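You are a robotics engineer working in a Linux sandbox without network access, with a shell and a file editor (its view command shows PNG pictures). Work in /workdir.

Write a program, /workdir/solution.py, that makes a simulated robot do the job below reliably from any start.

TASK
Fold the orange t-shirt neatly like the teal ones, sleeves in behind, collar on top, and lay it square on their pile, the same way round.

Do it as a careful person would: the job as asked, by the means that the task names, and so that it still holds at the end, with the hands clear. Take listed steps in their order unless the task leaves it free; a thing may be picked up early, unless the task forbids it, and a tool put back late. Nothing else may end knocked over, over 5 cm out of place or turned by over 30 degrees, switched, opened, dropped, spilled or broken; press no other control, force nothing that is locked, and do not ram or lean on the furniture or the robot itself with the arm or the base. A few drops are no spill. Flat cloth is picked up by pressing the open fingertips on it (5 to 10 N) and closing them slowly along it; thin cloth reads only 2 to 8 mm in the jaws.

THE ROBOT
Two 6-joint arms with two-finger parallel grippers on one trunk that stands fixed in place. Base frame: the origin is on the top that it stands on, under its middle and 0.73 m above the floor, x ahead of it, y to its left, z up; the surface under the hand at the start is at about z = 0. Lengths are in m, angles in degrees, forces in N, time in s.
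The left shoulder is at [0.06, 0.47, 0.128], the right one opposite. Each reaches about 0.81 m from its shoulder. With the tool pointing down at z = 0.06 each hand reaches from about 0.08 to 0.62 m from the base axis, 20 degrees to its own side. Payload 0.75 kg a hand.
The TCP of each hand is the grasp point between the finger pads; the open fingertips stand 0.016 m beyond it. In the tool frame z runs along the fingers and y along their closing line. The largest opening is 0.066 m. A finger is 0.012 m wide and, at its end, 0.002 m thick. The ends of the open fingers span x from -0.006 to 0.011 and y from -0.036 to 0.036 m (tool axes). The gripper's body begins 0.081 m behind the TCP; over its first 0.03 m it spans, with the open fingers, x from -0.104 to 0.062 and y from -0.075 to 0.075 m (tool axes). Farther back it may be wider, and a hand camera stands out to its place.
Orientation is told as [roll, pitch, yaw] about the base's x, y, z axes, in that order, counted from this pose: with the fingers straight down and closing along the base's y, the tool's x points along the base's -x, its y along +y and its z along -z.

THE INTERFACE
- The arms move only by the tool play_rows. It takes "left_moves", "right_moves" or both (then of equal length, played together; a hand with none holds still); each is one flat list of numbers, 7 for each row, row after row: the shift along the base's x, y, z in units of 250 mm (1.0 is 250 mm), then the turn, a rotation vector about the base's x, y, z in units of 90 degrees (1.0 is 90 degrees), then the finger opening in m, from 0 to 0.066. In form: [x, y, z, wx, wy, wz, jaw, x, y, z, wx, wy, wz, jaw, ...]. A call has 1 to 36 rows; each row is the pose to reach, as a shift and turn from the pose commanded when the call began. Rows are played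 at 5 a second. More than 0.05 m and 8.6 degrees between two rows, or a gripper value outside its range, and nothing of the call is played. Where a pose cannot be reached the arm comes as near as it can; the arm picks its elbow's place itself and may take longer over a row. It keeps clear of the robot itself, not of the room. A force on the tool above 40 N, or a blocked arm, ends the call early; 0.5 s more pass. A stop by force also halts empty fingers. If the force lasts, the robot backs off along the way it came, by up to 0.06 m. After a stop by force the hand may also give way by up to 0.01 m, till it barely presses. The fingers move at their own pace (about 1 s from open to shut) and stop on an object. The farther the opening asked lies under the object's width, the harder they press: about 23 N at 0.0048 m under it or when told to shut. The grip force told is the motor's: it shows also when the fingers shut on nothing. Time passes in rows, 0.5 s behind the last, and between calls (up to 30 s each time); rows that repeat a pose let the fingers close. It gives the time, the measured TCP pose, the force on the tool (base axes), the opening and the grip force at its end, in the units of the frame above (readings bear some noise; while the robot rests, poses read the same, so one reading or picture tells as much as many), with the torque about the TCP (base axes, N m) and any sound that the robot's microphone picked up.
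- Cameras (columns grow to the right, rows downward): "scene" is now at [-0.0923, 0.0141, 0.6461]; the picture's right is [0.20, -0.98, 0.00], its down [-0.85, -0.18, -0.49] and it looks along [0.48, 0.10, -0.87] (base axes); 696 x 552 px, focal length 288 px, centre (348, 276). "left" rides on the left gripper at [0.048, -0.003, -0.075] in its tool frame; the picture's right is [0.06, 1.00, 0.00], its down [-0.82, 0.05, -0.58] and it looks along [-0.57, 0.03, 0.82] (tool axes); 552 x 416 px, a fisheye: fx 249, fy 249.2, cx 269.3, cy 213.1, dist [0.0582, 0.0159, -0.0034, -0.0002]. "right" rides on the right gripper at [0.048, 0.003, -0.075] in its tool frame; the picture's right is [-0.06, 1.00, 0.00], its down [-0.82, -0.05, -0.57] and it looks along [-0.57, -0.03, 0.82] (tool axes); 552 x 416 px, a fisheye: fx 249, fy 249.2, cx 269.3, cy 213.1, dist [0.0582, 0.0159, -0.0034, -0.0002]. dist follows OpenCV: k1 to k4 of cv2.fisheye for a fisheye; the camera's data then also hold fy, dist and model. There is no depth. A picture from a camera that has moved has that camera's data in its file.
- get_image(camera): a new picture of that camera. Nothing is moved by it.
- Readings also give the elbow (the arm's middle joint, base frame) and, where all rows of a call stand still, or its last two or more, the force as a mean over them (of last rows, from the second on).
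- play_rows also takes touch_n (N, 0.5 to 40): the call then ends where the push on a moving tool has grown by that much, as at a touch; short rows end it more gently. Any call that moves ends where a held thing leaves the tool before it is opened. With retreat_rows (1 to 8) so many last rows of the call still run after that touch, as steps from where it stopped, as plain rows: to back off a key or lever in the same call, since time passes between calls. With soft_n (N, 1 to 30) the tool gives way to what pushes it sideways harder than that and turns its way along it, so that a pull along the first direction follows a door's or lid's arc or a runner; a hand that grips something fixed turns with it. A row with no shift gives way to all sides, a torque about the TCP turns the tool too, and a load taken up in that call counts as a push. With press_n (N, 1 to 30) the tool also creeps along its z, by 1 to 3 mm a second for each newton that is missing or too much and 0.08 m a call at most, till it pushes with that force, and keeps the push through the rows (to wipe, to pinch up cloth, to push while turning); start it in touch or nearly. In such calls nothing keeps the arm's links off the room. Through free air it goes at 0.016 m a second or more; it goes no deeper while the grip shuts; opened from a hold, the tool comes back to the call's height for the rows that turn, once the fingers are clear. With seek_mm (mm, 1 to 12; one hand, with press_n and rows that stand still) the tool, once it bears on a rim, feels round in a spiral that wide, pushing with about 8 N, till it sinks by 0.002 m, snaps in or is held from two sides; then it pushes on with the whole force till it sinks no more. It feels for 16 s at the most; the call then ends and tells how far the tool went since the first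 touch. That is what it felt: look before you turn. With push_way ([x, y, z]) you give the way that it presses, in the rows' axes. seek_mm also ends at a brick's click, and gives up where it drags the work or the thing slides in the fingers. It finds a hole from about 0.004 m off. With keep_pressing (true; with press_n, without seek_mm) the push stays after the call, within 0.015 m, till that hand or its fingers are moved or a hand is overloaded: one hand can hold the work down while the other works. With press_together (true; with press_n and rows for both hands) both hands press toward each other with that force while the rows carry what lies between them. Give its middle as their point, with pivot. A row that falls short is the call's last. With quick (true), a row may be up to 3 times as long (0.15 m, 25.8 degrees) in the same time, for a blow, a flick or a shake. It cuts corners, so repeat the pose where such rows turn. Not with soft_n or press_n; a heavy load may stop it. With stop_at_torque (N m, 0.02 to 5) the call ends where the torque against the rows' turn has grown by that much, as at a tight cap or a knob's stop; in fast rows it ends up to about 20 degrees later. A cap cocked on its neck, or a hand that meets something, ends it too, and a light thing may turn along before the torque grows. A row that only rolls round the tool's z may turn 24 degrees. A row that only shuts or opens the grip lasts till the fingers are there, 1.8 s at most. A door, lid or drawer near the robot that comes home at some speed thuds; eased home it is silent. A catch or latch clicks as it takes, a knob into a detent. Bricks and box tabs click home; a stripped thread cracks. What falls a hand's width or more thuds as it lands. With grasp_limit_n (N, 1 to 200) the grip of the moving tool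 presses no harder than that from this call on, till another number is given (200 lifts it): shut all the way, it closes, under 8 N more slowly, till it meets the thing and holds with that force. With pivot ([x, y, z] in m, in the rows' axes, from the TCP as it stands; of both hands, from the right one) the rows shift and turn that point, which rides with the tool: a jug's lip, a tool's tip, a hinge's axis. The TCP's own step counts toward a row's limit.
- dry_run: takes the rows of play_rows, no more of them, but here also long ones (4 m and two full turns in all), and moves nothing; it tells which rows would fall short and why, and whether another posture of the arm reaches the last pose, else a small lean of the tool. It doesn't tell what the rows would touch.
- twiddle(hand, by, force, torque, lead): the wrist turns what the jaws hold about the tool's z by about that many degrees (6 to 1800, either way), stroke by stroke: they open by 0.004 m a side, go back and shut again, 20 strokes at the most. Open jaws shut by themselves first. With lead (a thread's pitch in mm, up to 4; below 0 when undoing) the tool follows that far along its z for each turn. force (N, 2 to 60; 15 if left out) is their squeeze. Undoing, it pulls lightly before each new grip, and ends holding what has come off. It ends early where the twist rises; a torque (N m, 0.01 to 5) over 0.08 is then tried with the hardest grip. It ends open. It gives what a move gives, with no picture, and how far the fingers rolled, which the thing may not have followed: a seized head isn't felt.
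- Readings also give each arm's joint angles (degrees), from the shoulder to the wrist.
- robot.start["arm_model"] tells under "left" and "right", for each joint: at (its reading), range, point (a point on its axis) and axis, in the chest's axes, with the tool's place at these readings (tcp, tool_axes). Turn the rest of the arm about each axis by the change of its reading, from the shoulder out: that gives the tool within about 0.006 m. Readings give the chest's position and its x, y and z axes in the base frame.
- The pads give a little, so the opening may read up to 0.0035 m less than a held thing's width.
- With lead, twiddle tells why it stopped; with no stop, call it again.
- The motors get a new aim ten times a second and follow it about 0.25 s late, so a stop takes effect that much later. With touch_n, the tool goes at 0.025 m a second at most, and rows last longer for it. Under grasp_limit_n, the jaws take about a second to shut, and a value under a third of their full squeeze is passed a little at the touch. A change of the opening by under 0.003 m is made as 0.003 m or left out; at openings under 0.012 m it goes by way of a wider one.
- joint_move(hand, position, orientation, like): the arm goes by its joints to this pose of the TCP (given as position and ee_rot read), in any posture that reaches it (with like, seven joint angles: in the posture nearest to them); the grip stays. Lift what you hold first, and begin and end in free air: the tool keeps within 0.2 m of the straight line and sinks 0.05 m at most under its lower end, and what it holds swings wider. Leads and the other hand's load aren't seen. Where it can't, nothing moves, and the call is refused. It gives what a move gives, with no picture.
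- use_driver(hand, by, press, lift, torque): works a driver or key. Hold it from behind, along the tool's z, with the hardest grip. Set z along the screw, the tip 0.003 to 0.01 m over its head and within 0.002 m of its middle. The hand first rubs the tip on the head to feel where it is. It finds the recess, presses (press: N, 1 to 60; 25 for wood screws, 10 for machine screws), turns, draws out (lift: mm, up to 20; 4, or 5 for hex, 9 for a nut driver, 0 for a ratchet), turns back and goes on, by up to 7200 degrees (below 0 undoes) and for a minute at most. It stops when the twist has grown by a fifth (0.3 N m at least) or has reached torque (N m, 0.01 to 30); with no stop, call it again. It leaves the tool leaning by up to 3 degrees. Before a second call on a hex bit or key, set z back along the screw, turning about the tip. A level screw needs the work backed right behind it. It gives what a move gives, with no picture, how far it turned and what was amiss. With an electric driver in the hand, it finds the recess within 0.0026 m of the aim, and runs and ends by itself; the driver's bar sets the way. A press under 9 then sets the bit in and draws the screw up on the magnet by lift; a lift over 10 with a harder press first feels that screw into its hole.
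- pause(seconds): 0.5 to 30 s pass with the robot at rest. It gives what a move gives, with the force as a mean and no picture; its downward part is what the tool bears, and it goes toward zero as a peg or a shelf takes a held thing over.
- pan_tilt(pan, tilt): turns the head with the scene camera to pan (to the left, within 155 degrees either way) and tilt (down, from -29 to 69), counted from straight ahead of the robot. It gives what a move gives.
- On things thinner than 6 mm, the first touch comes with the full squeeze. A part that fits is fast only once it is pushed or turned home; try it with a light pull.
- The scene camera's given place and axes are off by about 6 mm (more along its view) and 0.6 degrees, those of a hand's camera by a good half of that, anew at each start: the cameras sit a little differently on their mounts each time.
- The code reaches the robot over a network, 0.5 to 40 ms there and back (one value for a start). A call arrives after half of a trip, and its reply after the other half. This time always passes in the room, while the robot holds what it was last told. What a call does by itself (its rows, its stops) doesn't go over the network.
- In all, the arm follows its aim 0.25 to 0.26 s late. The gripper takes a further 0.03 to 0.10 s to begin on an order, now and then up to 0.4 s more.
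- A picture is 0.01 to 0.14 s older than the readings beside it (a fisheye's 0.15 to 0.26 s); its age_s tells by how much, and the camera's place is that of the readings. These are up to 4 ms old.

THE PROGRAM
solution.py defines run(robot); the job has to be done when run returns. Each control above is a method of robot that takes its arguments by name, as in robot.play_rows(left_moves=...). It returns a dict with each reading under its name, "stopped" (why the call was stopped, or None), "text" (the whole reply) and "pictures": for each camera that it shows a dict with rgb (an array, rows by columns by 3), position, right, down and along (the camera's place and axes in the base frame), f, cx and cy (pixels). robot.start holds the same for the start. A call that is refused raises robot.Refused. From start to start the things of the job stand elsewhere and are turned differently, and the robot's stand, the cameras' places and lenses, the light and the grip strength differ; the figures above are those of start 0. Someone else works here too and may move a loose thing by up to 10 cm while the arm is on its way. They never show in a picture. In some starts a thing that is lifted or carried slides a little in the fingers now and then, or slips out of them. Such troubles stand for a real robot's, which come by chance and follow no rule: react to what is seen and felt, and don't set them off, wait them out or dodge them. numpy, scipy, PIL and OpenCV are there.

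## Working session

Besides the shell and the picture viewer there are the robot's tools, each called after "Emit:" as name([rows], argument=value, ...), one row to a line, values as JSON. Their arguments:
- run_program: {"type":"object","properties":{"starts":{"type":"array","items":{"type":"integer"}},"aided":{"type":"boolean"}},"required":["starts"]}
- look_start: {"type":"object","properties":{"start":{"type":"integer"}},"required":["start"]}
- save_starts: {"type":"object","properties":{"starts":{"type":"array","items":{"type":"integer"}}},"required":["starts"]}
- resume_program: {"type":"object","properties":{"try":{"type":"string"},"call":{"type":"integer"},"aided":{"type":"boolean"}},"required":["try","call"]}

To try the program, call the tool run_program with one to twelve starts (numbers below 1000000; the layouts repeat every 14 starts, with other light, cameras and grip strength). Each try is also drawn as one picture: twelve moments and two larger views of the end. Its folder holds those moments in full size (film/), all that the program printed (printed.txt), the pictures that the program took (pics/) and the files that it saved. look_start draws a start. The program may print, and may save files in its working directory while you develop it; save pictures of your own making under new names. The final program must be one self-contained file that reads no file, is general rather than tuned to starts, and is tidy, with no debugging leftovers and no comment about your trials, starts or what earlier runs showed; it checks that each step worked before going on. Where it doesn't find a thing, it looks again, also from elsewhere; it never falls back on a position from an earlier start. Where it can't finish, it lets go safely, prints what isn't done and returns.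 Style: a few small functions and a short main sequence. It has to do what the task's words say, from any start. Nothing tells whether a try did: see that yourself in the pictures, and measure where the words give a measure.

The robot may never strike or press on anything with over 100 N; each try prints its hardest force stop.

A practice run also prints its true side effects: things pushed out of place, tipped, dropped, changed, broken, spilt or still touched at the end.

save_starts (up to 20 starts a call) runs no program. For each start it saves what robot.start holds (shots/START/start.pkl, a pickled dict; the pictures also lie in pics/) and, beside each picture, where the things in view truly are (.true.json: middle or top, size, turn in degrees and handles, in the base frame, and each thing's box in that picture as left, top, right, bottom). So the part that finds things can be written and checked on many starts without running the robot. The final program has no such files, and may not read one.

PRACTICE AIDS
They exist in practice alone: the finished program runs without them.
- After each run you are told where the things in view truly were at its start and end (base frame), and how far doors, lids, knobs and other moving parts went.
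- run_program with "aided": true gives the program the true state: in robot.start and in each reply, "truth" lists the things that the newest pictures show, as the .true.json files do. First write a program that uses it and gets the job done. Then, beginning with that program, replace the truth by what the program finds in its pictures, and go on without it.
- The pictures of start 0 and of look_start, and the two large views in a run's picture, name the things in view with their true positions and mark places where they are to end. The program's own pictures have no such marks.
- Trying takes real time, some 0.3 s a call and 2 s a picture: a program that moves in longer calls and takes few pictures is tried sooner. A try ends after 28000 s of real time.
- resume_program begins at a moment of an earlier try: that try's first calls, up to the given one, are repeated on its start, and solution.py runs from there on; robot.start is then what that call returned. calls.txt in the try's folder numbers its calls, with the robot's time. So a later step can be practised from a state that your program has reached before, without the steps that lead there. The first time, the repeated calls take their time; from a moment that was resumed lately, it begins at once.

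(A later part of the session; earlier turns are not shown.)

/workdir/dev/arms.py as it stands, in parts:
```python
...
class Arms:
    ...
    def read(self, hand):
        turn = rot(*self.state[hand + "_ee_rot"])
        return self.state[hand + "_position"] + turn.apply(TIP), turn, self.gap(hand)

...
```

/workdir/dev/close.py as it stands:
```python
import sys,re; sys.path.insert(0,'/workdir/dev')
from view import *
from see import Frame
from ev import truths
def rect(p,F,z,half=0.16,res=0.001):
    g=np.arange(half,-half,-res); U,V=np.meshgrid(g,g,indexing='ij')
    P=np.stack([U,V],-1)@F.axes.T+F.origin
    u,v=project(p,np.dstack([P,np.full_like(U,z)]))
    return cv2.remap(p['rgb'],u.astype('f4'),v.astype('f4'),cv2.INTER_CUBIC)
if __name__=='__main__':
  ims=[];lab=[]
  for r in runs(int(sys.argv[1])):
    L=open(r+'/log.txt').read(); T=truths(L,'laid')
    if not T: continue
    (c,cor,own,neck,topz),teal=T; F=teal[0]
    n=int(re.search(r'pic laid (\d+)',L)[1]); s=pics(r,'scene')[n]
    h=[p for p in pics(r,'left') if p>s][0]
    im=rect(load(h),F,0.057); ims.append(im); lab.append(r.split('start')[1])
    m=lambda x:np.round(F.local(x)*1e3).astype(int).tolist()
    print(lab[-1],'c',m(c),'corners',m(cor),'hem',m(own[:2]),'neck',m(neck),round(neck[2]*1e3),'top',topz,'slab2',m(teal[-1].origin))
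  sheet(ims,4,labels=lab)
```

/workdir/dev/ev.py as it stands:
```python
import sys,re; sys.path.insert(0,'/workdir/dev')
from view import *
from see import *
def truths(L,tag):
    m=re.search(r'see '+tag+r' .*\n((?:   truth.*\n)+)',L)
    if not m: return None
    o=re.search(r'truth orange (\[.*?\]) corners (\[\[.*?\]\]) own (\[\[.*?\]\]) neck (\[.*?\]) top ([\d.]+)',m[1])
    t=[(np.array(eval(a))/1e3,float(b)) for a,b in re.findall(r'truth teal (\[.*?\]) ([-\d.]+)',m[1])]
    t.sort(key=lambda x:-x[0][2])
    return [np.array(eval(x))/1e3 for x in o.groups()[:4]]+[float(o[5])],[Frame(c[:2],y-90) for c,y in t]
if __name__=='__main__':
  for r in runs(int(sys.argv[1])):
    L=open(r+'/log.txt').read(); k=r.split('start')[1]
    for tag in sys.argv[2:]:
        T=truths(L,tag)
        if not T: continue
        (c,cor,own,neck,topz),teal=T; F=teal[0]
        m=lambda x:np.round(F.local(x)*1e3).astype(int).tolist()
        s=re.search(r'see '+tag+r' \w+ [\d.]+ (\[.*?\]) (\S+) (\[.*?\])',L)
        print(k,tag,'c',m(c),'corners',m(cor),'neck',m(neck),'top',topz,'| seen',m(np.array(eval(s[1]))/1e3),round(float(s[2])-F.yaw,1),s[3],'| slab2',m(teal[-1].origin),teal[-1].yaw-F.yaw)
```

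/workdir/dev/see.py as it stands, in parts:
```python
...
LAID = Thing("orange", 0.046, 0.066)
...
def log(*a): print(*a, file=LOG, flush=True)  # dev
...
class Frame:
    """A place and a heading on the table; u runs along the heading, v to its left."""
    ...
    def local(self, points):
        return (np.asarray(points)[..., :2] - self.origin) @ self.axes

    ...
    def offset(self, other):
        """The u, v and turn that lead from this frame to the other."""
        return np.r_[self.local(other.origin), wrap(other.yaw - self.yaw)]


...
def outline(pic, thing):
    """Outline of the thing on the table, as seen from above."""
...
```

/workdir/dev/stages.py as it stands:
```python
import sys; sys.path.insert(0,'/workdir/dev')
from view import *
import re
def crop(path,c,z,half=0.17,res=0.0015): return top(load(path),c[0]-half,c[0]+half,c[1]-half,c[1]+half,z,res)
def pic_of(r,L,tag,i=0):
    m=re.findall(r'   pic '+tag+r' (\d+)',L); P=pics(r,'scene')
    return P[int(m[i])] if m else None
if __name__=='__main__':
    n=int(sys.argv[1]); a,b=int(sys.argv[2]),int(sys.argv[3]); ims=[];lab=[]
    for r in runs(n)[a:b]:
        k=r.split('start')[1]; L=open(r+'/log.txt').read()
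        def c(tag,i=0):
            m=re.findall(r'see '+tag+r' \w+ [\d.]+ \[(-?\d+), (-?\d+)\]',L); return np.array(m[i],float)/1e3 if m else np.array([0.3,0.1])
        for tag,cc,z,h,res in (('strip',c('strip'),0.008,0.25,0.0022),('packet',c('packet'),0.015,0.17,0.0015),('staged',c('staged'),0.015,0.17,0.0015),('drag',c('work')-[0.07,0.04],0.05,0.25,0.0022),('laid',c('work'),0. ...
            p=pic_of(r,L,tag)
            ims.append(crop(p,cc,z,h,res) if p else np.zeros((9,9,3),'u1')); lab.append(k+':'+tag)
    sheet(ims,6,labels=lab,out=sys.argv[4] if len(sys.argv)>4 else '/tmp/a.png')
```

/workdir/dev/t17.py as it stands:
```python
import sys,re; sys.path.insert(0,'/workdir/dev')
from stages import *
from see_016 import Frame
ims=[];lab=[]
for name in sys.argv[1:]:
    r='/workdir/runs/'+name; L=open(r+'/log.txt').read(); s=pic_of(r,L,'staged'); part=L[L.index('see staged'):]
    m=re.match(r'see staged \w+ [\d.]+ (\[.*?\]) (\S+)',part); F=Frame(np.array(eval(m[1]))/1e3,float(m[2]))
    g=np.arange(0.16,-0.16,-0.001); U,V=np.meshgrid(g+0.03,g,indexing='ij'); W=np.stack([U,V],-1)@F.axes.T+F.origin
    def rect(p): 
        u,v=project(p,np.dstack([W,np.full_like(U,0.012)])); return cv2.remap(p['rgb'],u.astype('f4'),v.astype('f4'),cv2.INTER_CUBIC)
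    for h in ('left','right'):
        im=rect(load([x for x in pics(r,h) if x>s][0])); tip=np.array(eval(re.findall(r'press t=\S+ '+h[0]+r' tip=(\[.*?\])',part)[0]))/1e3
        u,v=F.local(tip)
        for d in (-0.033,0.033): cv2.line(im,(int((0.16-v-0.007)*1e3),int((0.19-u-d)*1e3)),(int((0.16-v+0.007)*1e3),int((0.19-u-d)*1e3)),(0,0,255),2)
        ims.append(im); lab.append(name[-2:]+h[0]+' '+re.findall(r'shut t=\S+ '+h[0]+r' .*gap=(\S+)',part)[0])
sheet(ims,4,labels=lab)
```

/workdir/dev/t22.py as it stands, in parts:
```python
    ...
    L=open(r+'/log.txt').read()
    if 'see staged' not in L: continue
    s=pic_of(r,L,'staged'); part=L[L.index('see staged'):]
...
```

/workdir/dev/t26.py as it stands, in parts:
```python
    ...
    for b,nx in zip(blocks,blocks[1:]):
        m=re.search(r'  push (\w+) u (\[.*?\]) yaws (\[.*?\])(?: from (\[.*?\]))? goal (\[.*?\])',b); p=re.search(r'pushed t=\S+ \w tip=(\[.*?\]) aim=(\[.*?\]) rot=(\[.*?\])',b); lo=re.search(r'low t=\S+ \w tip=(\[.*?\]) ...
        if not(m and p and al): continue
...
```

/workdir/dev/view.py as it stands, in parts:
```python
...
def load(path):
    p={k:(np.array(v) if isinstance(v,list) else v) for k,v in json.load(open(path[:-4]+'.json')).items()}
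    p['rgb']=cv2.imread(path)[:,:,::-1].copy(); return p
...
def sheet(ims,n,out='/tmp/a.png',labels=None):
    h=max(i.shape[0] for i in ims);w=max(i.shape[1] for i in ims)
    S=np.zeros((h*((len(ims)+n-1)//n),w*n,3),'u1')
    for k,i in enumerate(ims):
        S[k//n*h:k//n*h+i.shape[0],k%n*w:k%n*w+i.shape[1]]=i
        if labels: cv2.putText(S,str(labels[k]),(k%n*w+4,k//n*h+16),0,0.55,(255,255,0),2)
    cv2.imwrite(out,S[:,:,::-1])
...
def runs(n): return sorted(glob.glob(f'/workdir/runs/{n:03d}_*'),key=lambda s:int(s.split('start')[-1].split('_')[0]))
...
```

View /tmp/a.png

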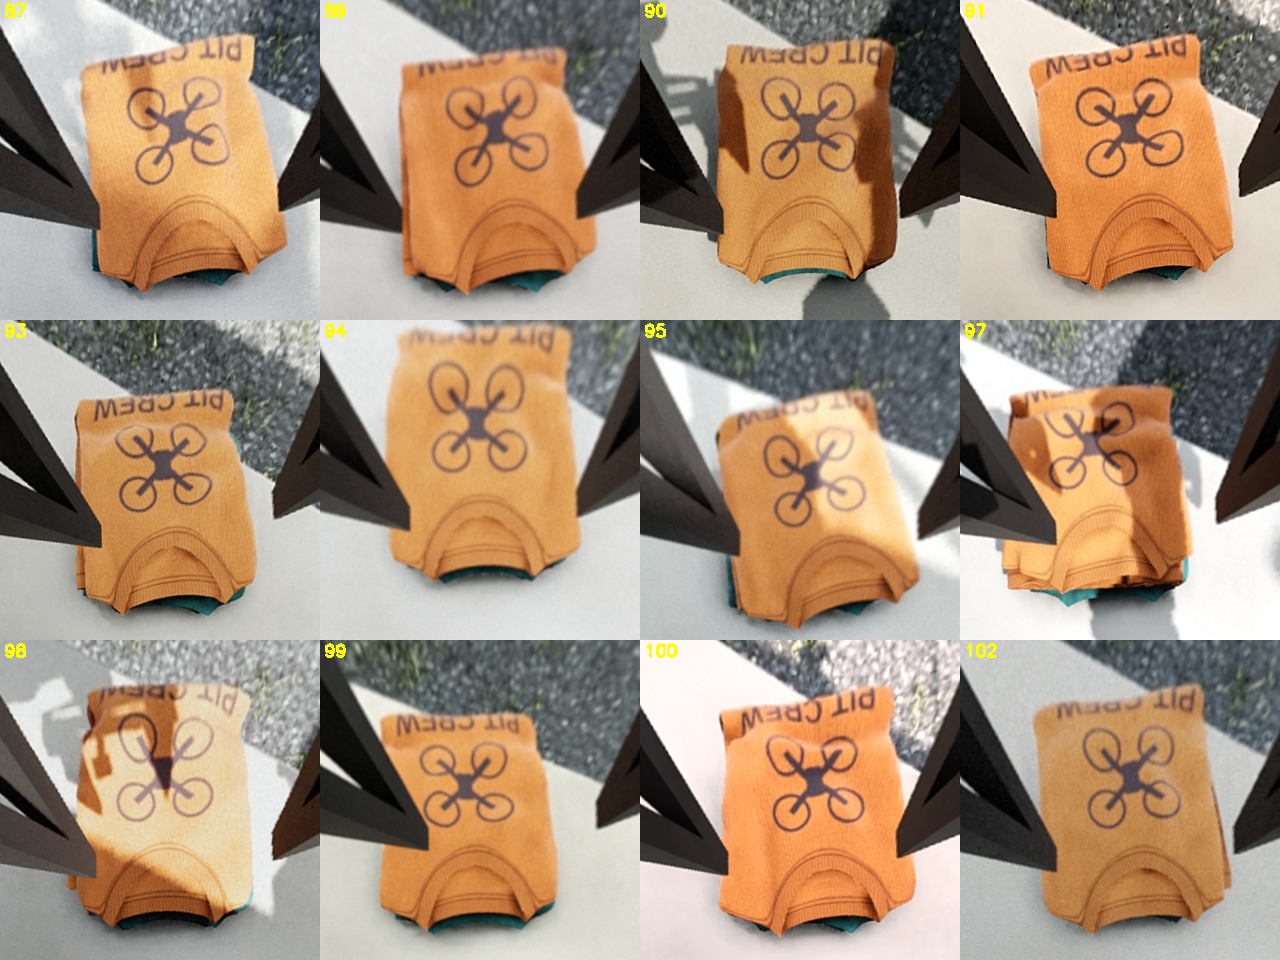

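```bash
cd /workdir && cat > dev/t27.py <<'EOF'
import sys,re; sys.path.insert(0,'/workdir/dev')
from view import *
from see import *
from ev import truths
A=[]
def yawc(cor,F):
    q=F.local(cor); fr=q[q[:,0]>0]; re_=q[q[:,0]<=0]
    d=fr.mean(0)-re_.mean(0); return np.degrees(np.arctan2(d[1],d[0]))
def seen(L,tag):
    m=re.search(r'see '+tag+r' \w+ [\d.]+ (\[.*?\]) (\S+) (\[.*?\])',L); return Frame(np.array(eval(m[1]))/1e3,float(m[2])),eval(m[3])
for n in map(int,sys.argv[1:]):
  for r in runs(n):
    L=open(r+'/log.txt').read(); T=truths(L,'laid')
    if not T: continue
    (c,cor,own,neck,topz),teal=T; G=teal[0]; W,_=seen(L,'work'); S,sz=seen(L,'staged'); La,lz=seen(L,'laid'); H,_=seen(L,'held')
    cs=truths(L,'staged')[0]; ce,te=truths(L,'end')
    part=L[L.index('see staged'):]; tips=[np.array(eval(re.findall(r'laid t=\S+ '+h+r' tip=(\[.*?\])',part)[0])) for h in 'lr']
    o=W.offset(S)
    v=[W.yaw-G.yaw,teal[-1].yaw-G.yaw,o[0]*1e3,o[1]*1e3,o[2],yawc(cs[1],S),H.yaw-W.yaw,La.yaw-W.yaw,yawc(cor,G),La.yaw-G.yaw,yawc(ce[1],te[0]),*(G.local(c)*1e3),*(te[0].local(ce[0])*1e3),*lz]
    print(r[-11:],' '.join('%5.1f'%x for x in v)); A.append(v)
print('            Wseen slab2  stg_u stg_v stgyaw stgtrue held  laid  true  seenG  end   cu    cv   ecu   ecv  len wid')
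A=np.array(A); print('mean       ',' '.join('%5.1f'%x for x in A.mean(0))); print('std        ',' '.join('%5.1f'%x for x in A.std(0)))
X=np.c_[A[:,[0,3,4,5]],np.ones(len(A))]; k=np.linalg.lstsq(X,A[:,8],rcond=None)[0]; print(k,(A[:,8]-X@k).std())
EOF
python3 dev/t27.py 18 20
```

```text
018_start76   0.0   0.0 -299.8  23.0  -9.1   1.6  -3.9  -2.2  -2.5  -2.2  -1.8  20.2   3.6  20.6   8.9 228.0 187.0
018_start77   0.1   0.0 -287.4  -3.3   1.8  -0.8  -0.4   3.1   1.5   3.2   1.5  13.4  -0.8  13.0   0.7 231.0 175.0
018_start78   0.4   0.0 -300.8  -1.5   1.6   1.9  -4.1  -4.2  -4.2  -3.8  -3.5  14.1  13.7  13.8  17.1 228.0 185.0
018_start79   0.4   0.0 -306.2  21.4  -2.2   2.5   5.4   5.7   4.5   6.1   4.5  14.0   5.4  13.8   7.0 224.0 186.0
018_start80   0.5  -1.0 -304.8  19.0  -2.9   0.7  -5.8  -2.4  -2.5  -1.9  -1.9  12.8  11.9  13.1  16.5 234.0 181.0
018_start81   1.1  -1.0 -287.6   0.5   1.2   2.2   2.9   2.8   3.2   3.9   3.3   5.4   8.5   5.2  10.1 237.0 181.0
018_start82   0.8   1.0 -303.7  -1.7   2.7  -0.9  -2.9  -2.6  -2.3  -1.8  -3.6  21.9  13.9  22.6  18.8 230.0 182.0
018_start83   1.7   0.0 -314.1  22.6   4.2   2.4   0.2   0.0   1.8   1.7   2.0  13.6   8.6  14.4  11.9 223.0 185.0
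018_start85   1.8   0.0 -295.6   3.2   9.2  -0.7  -4.4  -4.0  -2.4  -2.2  -2.0  20.5  12.3  21.0  15.6 234.0 173.0
018_start86   0.2   0.0 -329.1  19.4  -3.8   0.7   0.5   1.5   0.6   1.7   0.6  20.5   2.2  19.9   2.5 228.0 197.0
018_start88   1.3   0.0 -301.0  -2.6  -0.1  -1.0  -7.1  -6.2  -6.4  -4.9  -6.7  10.6  15.8  11.3  18.2 226.0 167.0
020_start87   1.9   0.0 -306.4  -4.2  -0.4   1.2   1.9   5.8   8.0   7.7   8.0  13.4  -6.9  13.8  -6.5 225.0 171.0
020_start89   0.8   0.0 -316.6   5.3  -0.8   0.2   2.3   6.6   4.6   7.4   4.8  16.9   2.4  16.7   3.7 226.0 182.0
020_start90   1.6   1.0 -314.5  18.1  -7.6  -0.3  -2.2  -1.1  -0.7   0.5  -0.6  14.8   4.9  15.9   9.4 230.0 172.0
020_start91   1.0   0.0 -296.4  -9.8   4.3   1.2   5.3   6.9   6.5   7.9   5.8   8.1  -0.0   9.0   0.6 223.0 172.0
020_start93   2.4   0.0 -305.7  -0.4   1.6   0.4   1.5   5.0   7.5   7.4   7.4  16.6   9.6  16.9  16.9 227.0 184.0
020_start94   1.2   0.0 -337.9  -9.8  -3.9   1.4  -4.3  -1.1   0.3   0.1   0.6  15.8   4.1  16.1   8.1 226.0 183.0
020_start95  -1.5   0.0 -301.0  -3.0  -2.3   2.1   6.0   8.6   9.6   7.1   7.4   6.7  -0.2   8.0   1.8 223.0 171.0
020_start97   1.8   0.0 -300.0   9.3   2.7   0.4  -2.0  -0.7  -0.7   1.1  -0.0  15.6  14.4  15.2  17.0 213.0 191.0
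020_start98   1.1   0.0 -307.6  -3.0  -0.4   2.0  -6.2  -4.2  -1.9  -3.1  -1.4  17.7   8.0  18.5  10.3 230.0 170.0
020_start99   1.1   1.0 -287.6   3.9   5.5   1.6  -0.2  -0.4   0.9   0.7   1.5  22.6   8.2  23.6  13.1 237.0 180.0
20_start100   0.8   0.0 -303.1   5.6   1.4   0.3   4.1   6.4   7.3   7.2   7.4  15.5   5.5  17.4   6.2 232.0 185.0
20_start102   0.8  -1.0 -292.4   4.8   0.2   1.7  -1.5   4.0   7.0   4.8   5.2   9.8   4.6  10.3   4.8 223.0 171.0
            Wseen slab2  stg_u stg_v stgyaw stgtrue held  laid  true  seenG  end   cu    cv   ecu   ecv  len wid
mean          0.9   0.0 -304.3   5.1   0.1   0.9  -0.6   1.2   1.7   2.1   1.7  14.8   6.5  15.2   9.3 227.7 179.6
std           0.8   0.5  12.0  10.2   4.0   1.1   3.8   4.2   4.3   4.1   4.0   4.5   5.6   4.6   6.7   5.2   7.6
[-0.23334775 -0.09723559  0.04246903  1.46239901  1.11720901] 3.954549981556479
```

```bash
cd /workdir && for r in runs/020_*; do echo "${r#runs/020_start} $(grep -h 'see held' $r/log.txt | cut -d' ' -f5-) $(grep -h '^  offset' $r/log.txt) $(grep -h '^  laid' $r/log.txt) $(sed -n '/see staged/,$p' $r/log.txt | grep -h '^shut' | sed 's/.*gap=//;s/ gf.*//' | tr '\n' ' ')"; done; cat > dev/t28.py <<'EOF'
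import sys,re; sys.path.insert(0,'/workdir/dev')
from stages import *
from see import *
from close import rect
from ev import truths
ims=[];lab=[]
for r in runs(int(sys.argv[1])):
    L=open(r+'/log.txt').read()
    for tag in sys.argv[2:]:
        T=truths(L,tag)
        if not T: continue
        F=T[1][0]; p=load(pic_of(r,L,tag)); im=rect(p,F,0.055,0.18,0.0015); q=F.local(outline(p,LAID))
        for u,v in q[::2]: cv2.circle(im,(int((0.18-v)/0.0015),int((0.18-u)/0.0015)),0,(0,0,255),-1)
        cv2.rectangle(im,(int((0.18-0.0945)/0.0015),int((0.18-0.1145)/0.0015)),(int((0.18+0.0945)/0.0015),int((0.18+0.1145)/0.0015)),(255,255,255),1)
        ims.append(im); lab.append(r.split('start')[1]+tag)
sheet(ims,6,labels=lab)
EOF
python3 dev/t28.py 20 held end
```

```text
100 [388, 2] 37.9 [225, 186] fill 0.896 collar -4   offset [-2, -2, 4109]   laid [3, -1, 6386] 0.007 0.0063 
102 [367, 4] 30.3 [232, 172] fill 0.917 collar 1   offset [-3, 2, -1541]   laid [-3, 4, 3912] 0.0074 0.0074 
87 [389, 13] 34.8 [229, 174] fill 0.909 collar -6   offset [-2, -6, 1950]   laid [1, -5, 5831] 0.0084 0.007 
89 [385, 17] 35.1 [224, 184] fill 0.894 collar 6   offset [-3, 2, 2306]   laid [3, 3, 6609] 0.0077 0.0068 
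90 [392, 27] 31.4 [231, 174] fill 0.939 collar -11   offset [5, 5, -2220]   laid [2, 6, -1094] 0.0045 0.0072 
91 [377, 0] 36.3 [222, 174] fill 0.894 collar -7   offset [-5, -3, 5225]   laid [-2, -2, 6854] 0.0085 0.0076 
93 [399, 9] 35.9 [227, 181] fill 0.897 collar -5   offset [0, 11, 1583]   laid [4, 11, 5029] 0.0075 0.0081 
94 [400, 43] 29.9 [235, 184] fill 0.884 collar -12   offset [7, 5, -4285]   laid [4, 5, -1077] 0.0042 0.0086 0.0072 
95 [352, -21] 32.5 [221, 171] fill 0.92 collar 2   offset [-12, 1, 6026]   laid [0, -4, 8543] 0.0056 0.0067 
97 [388, 5] 27.8 [212, 189] fill 0.944 collar -2   offset [5, 13, -2003]   laid [6, 14, -657] 0.0067 0.0075 
98 [391, 32] 25.9 [242, 167] fill 0.895 collar -16   offset [11, 10, -6116]   laid [7, 11, -4162] 0.0042 0.0073 0.0032 0.0066 
99 [394, -22] 25.9 [232, 181] fill 0.915 collar -12   offset [9, 5, -166]   laid [12, 5, -356] 0.007 0.0074 
```

View /tmp/a.png

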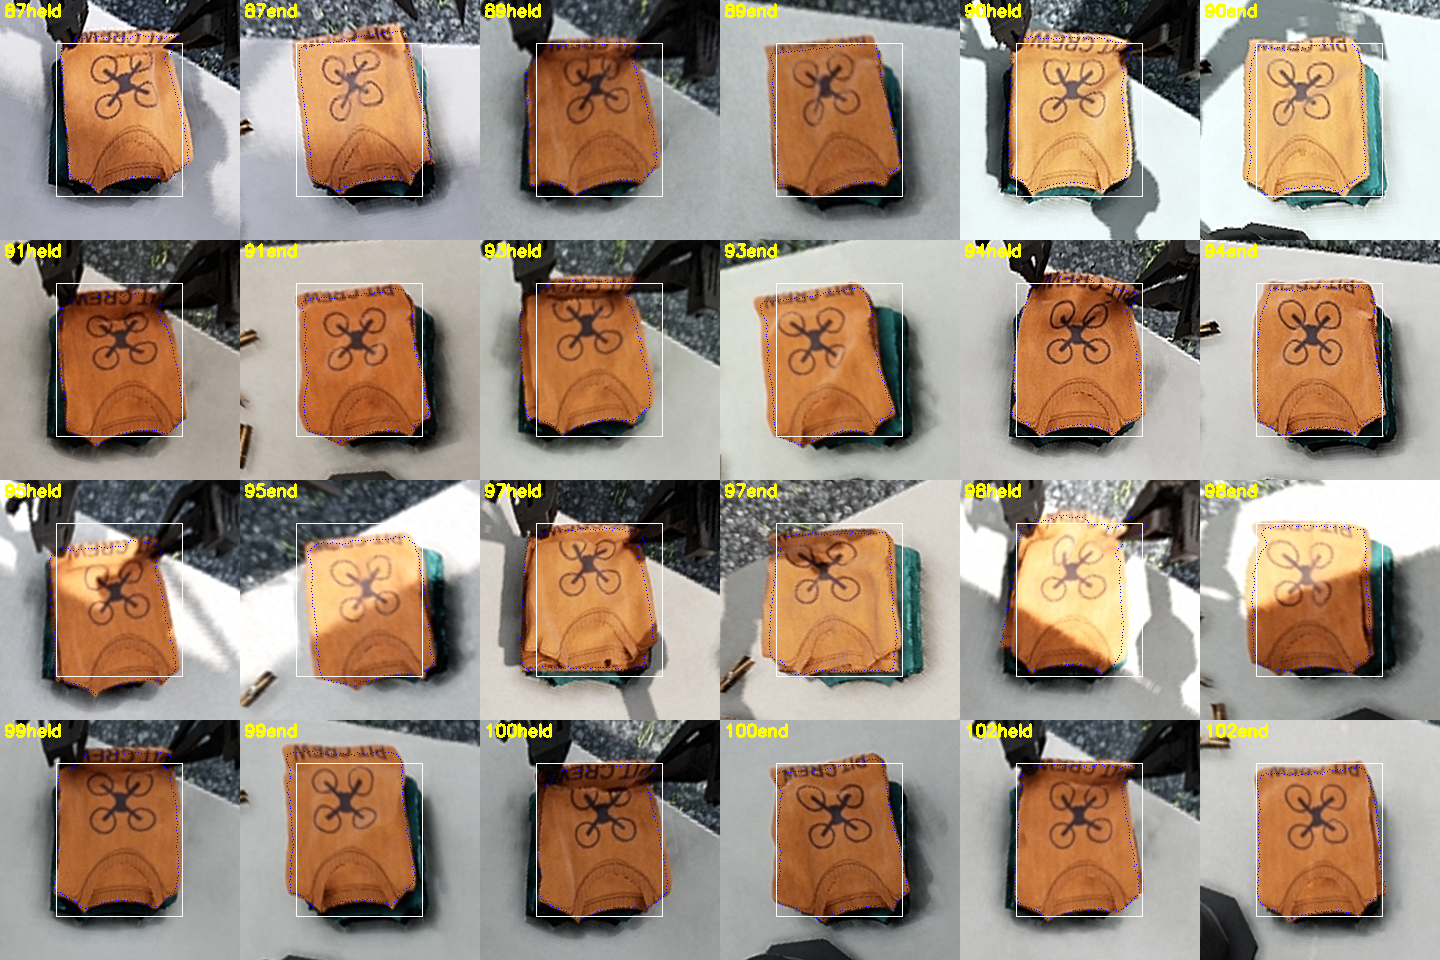

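```bash
cd /workdir && grep -H "^  print" runs/020_*/log.txt | sed 's/.*start//' | paste - - ; python3 dev/t17.py 020_start97 020_start98 020_start94 020_start90 020_start99 020_start93; sed -n '/see strip/,/see packet/p' runs/020_start97/log.txt | cut -c1-200;  sed -n '/see staged/,/see held/p' runs/020_start97/log.txt | cut -c1-200
```

```text
100/log.txt:  print [-3, -3] 0.82	100/log.txt:  print [4, -10] 0.58
102/log.txt:  print [4, 2] 0.7	102/log.txt:  print [-1, -10] 0.59
87/log.txt:  print [11, 10] 0.49	87/log.txt:  print [8, -3] 0.66
89/log.txt:  print [-1, 0] 0.65	89/log.txt:  print [-1, -9] 0.62
90/log.txt:  print [2, 6] 0.46	90/log.txt:  print [5, -8] 0.54
91/log.txt:  print [-1, 3] 0.51	91/log.txt:  print [-5, -1] 0.61
93/log.txt:  print [-8, -2] 0.71	93/log.txt:  print [3, -10] 0.37
94/log.txt:  print [0, 8] 0.63	94/log.txt:  print [-3, -10] 0.62
95/log.txt:  print [-12, 2] 0.64	95/log.txt:  print [-10, -6] 0.73
97/log.txt:  print [-10, 1] 0.44	97/log.txt:  print [2, -10] 0.35
98/log.txt:  print [0, 5] 0.65	98/log.txt:  print [-4, -4] 0.61
99/log.txt:  print [-1, 2] 0.64	99/log.txt:  print [-2, -2] 0.62
see strip orange 36.4 [279, 10] -0.6 [434, 174] fill 0.951 collar 17
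   truth orange [298, 6, 9] corners [[485, 88, 13], [73, 99, 2], [70, -67, 16], [506, -39, 10]] own [[71, 46, 5], [82, -29, 2], [413, 36, 5], [403, -57, 1]] neck [493, 6, 2] top 0.028
   truth teal [356, 444, 31] 73.0
   truth teal [358, 440, 10] 70.0
   pic strip 9
  align hand [5.  0.4 3.6] [ 1.  -3.4 -2.6] [0.6 1. ] 252
  align hand [-0.4  5.2 -1.8] [-3.6 -0.8  3.7] [0.8 1.5] 245
  astray 22 604 []
  print [-10, 1] 0.44
  print [2, -10] 0.35
press t=42.2 l tip=[291, 71, 11] aim=[289, 73, -3] rot=[-0.8, -28.5, -90.1] F=[1.0, 1.6, 12.2] gap=0.0493 gf=0.0
press t=42.2 r tip=[285, -58, 11] aim=[282, -60, -3] rot=[1.0, -28.4, 88.9] F=[0.5, -0.9, 13.9] gap=0.0484 gf=0.1
shut t=44.8 l tip=[288, 70, 10] aim=[289, 73, 4] rot=[-0.8, -28.3, -90.1] F=[1.3, -3.1, 6.8] gap=0.0064 gf=14.3
shut t=44.8 r tip=[282, -58, 10] aim=[282, -60, 4] rot=[1.0, -27.5, 89.1] F=[0.6, 0.9, 7.2] gap=0.0049 gf=32.4
down t=50.3 l tip=[146, 78, 29] aim=[146, 76, 22] rot=[-0.7, -27.5, -90.7] F=[0.2, -1.4, 3.0] gap=0.0064 gf=14.2
down t=50.3 r tip=[142, -59, 29] aim=[140, -59, 22] rot=[0.7, -27.3, 89.8] F=[1.7, 1.3, 3.3] gap=0.0043 gf=32.8
see halfdone orange 55.5 [223, 9] 0.5 [222, 190] fill 0.89 collar 10
   truth orange [208, 7, 16] corners [[314, 103, 12], [129, 88, 19], [122, -73, 16], [311, -81, 4]] own [[172, 42, 1], [175, -30, 2], [262, 40, 8], [252, -43, 6]] neck [328, 14, 2] top 0.039
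   truth teal [356, 444, 31] 73.0
   truth teal [358, 440, 10] 70.0
   pic halfdone 11
see packet orange 55.5 [217, 9] -179.4 [211, 186] fill 0.893 collar -12
see staged orange 86.6 [126, -151] 32.5 [220, 183] fill 0.919 collar -8
   truth orange [150, -137, 14] corners [[177, -22, 17], [13, -120, 5], [114, -276, 10], [261, -173, 10]] own [[199, -148, 2], [157, -87, 2], [124, -191, 6], [85, -121, 5]] neck [53, -209, 2] top 0.03
   truth teal [397, -15, 31] 118.0
   truth teal [399, -5, 10] 118.0
   pic staged 20
  align hand [ -6.7 -11.6   4. ] [-0.1  3.6 -4.6] [1.2 2.2] 187
  align hand [-8.1  5.3 -3.9] [-6.8 -2.7  2.9] [1.7 3.3] 197
  astray 0 326 []
press t=92.8 l tip=[194, -35, 14] aim=[192, -34, 2] rot=[-1.0, -28.3, -57.0] F=[-0.1, -1.3, 8.4] gap=0.0658 gf=0.1
press t=92.8 r tip=[255, -144, 18] aim=[254, -146, 2] rot=[0.8, -28.1, 121.8] F=[1.3, -2.0, 19.1] gap=0.0661 gf=0.1
press t=93.5 l tip=[194, -37, 14] aim=[192, -34, -2] rot=[-1.3, -28.7, -56.7] F=[0.5, 1.7, 10.8] gap=0.0658 gf=0.3
press t=93.5 r tip=[255, -144, 18] aim=[254, -146, 8] rot=[1.1, -28.0, 121.4] F=[1.9, -1.0, 13.5] gap=0.0658 gf=0.0
shut t=96.5 l tip=[193, -36, 10] aim=[192, -34, 6] rot=[-1.0, -28.3, -57.6] F=[0.5, -1.3, 6.8] gap=0.0067 gf=14.4
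shut t=96.5 r tip=[252, -147, 17] aim=[254, -146, 16] rot=[1.9, -27.8, 121.7] F=[-1.8, -0.2, 2.0] gap=0.0075 gf=12.4
laid t=100.7 l tip=[447, 100, 66] aim=[452, 99, 67] rot=[-6.9, -26.4, -57.4] F=[-5.4, 4.2, 0.2] gap=0.0064 gf=13.0
laid t=100.7 r tip=[505, -18, 65] aim=[510, -17, 67] rot=[-10.5, -31.1, 125.8] F=[-7.2, -5.6, -0.3] gap=0.0072 gf=11.8
see held orange 100.7 [388, 5] 27.8 [212, 189] fill 0.944 collar -2
```

View /tmp/a.png

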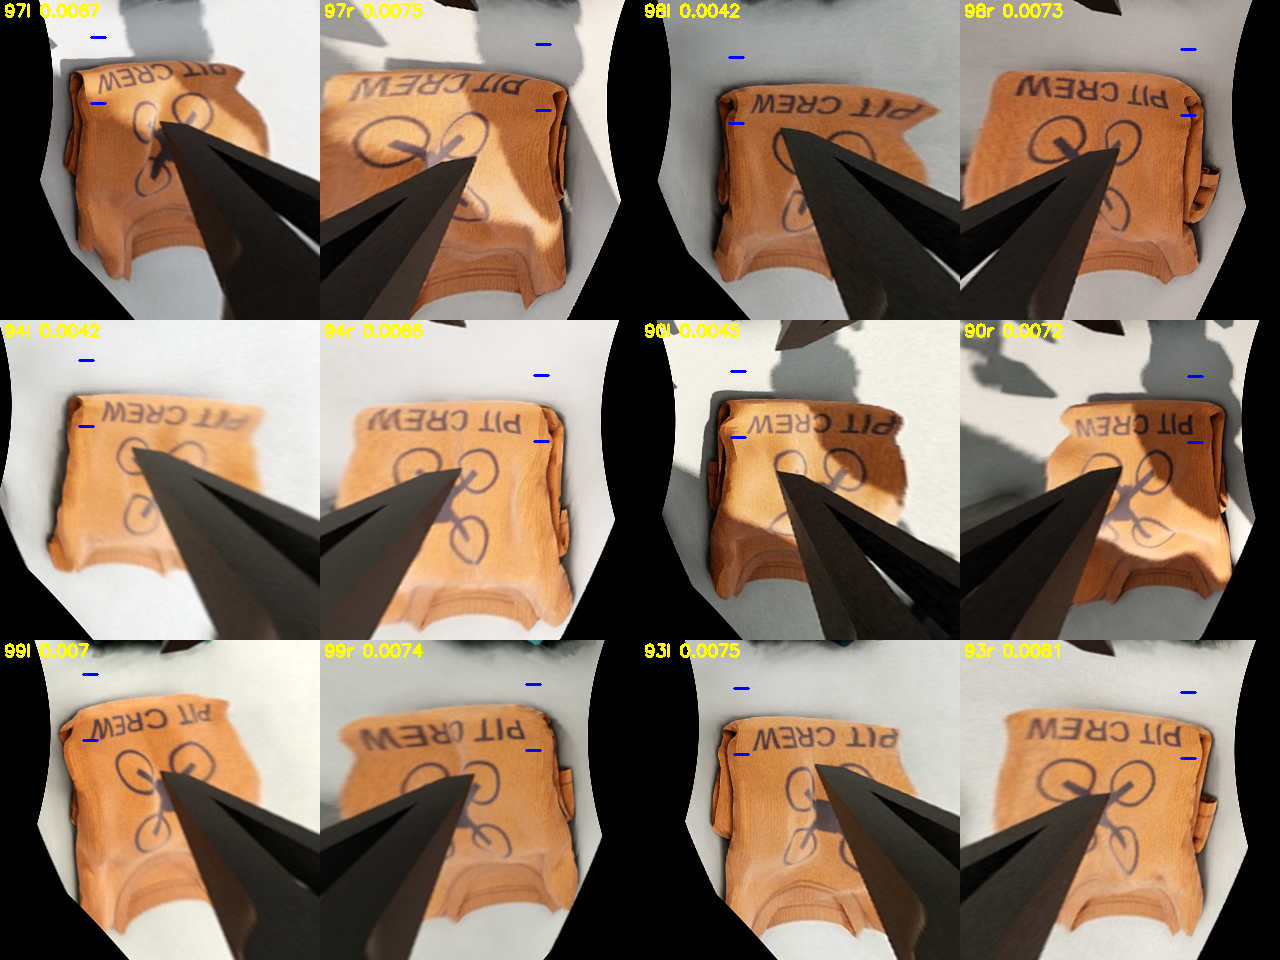

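```bash
cd /workdir && for r in runs/018_* runs/020_*; do echo "${r#runs/} $(grep -h -m1 'see home' $r/log.txt | grep -o '\[[0-9]*, [0-9]*\] fill' | cut -d' ' -f1,2) $(grep -h -m1 'see work' $r/log.txt | grep -o '\[[0-9]*, [0-9]*\] fill'| cut -d' ' -f1,2) strip $(grep -h -m1 'see strip' $r/log.txt | grep -o '\[[0-9]*, [0-9]*\] fill'| cut -d' ' -f1,2) packet $(grep -h -m1 'see packet' $r/log.txt | grep -o '\[[0-9]*, [0-9]*\] fill'| cut -d' ' -f1,2) laid $(grep -h -m1 'see laid' $r/log.txt | grep -o '\[[0-9]*, [0-9]*\] fill'| cut -d' ' -f1,2) $(grep -h '^  print' $r/log.txt | tr -d '\n')"; done
```

```text
018_start76 [214, 184] [217, 187] strip [437, 173] packet [214, 187] laid [228, 187]   print [-5, -3] 0.36  print [-8, -6] 0.72
018_start77 [209, 178] [212, 182] strip [430, 164] packet [211, 173] laid [231, 175]   print [5, 5] 0.55  print [4, -4] 0.56
018_start78 [212, 183] [213, 183] strip [435, 175] packet [216, 184] laid [228, 185]   print [0, 10] 0.71  print [-9, 1] 0.73
018_start79 [215, 188] [216, 185] strip [439, 168] packet [210, 181] laid [224, 186]   print [4, 2] 0.68  print [4, -2] 0.56
018_start80 [214, 183] [215, 186] strip [429, 171] packet [221, 176] laid [234, 181]   print [4, 10] 0.47  print [-4, -10] 0.7
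018_start81 [208, 183] [210, 184] strip [433, 166] packet [212, 179] laid [237, 181]   print [-20, 8] 0.63  print [-20, 0] 0.47
018_start82 [215, 190] [216, 186] strip [439, 169] packet [213, 184] laid [230, 182]   print [-7, -2] 0.82  print [-3, -10] 0.63
018_start83 [210, 186] [213, 183] strip [431, 172] packet [220, 185] laid [223, 185]   print [-7, 5] 0.85  print [-6, 0] 0.59
018_start84 [212, 186] [210, 183] strip [429, 166] packet [219, 179] laid    print [-1, -1] 0.56  print [2, 10] 0.44
018_start85 [208, 176] [212, 178] strip [430, 158] packet [206, 172] laid [234, 173]   print [-1, 5] 0.55  print [4, -1] 0.61
018_start86 [208, 180] [212, 182] strip [424, 166] packet [210, 186] laid [228, 197]   print [-6, 5] 0.78  print [-7, -8] 0.72
018_start88 [210, 178] [210, 178] strip [430, 162] packet [209, 172] laid [226, 167]   print [5, -3] 0.47  print [1, -3] 0.41
020_start100 [213, 182] [216, 185] strip [432, 164] packet [213, 180] laid [232, 185]   print [-3, -3] 0.82  print [4, -10] 0.58
020_start102 [211, 180] [210, 181] strip [427, 168] packet [210, 178] laid [223, 171]   print [4, 2] 0.7  print [-1, -10] 0.59
020_start87 [211, 180] [213, 184] strip [428, 160] packet [210, 176] laid [225, 171]   print [11, 10] 0.49  print [8, -3] 0.66
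020_start89 [211, 180] [216, 183] strip [431, 168] packet [206, 177] laid [226, 182]   print [-1, 0] 0.65  print [-1, -9] 0.62
020_start90 [212, 180] [213, 183] strip [430, 162] packet [216, 170] laid [230, 172]   print [2, 6] 0.46  print [5, -8] 0.54
020_start91 [210, 180] [211, 181] strip [431, 162] packet [207, 176] laid [223, 172]   print [-1, 3] 0.51  print [-5, -1] 0.61
020_start93 [212, 184] [217, 185] strip [433, 166] packet [213, 172] laid [227, 184]   print [-8, -2] 0.71  print [3, -10] 0.37
020_start94 [212, 181] [214, 184] strip [430, 166] packet [212, 186] laid [226, 183]   print [0, 8] 0.63  print [-3, -10] 0.62
020_start95 [203, 181] [207, 178] strip [422, 163] packet [206, 171] laid [223, 171]   print [-12, 2] 0.64  print [-10, -6] 0.73
020_start97 [211, 184] [215, 183] strip [434, 174] packet [211, 186] laid [213, 191]   print [-10, 1] 0.44  print [2, -10] 0.35
020_start98 [211, 189] [211, 178] strip [428, 163] packet [207, 173] laid [230, 170]   print [0, 5] 0.65  print [-4, -4] 0.61
020_start99 [218, 184] [217, 188] strip [441, 166] packet [222, 178] laid [237, 180]   print [-1, 2] 0.64  print [-2, -2] 0.62
```

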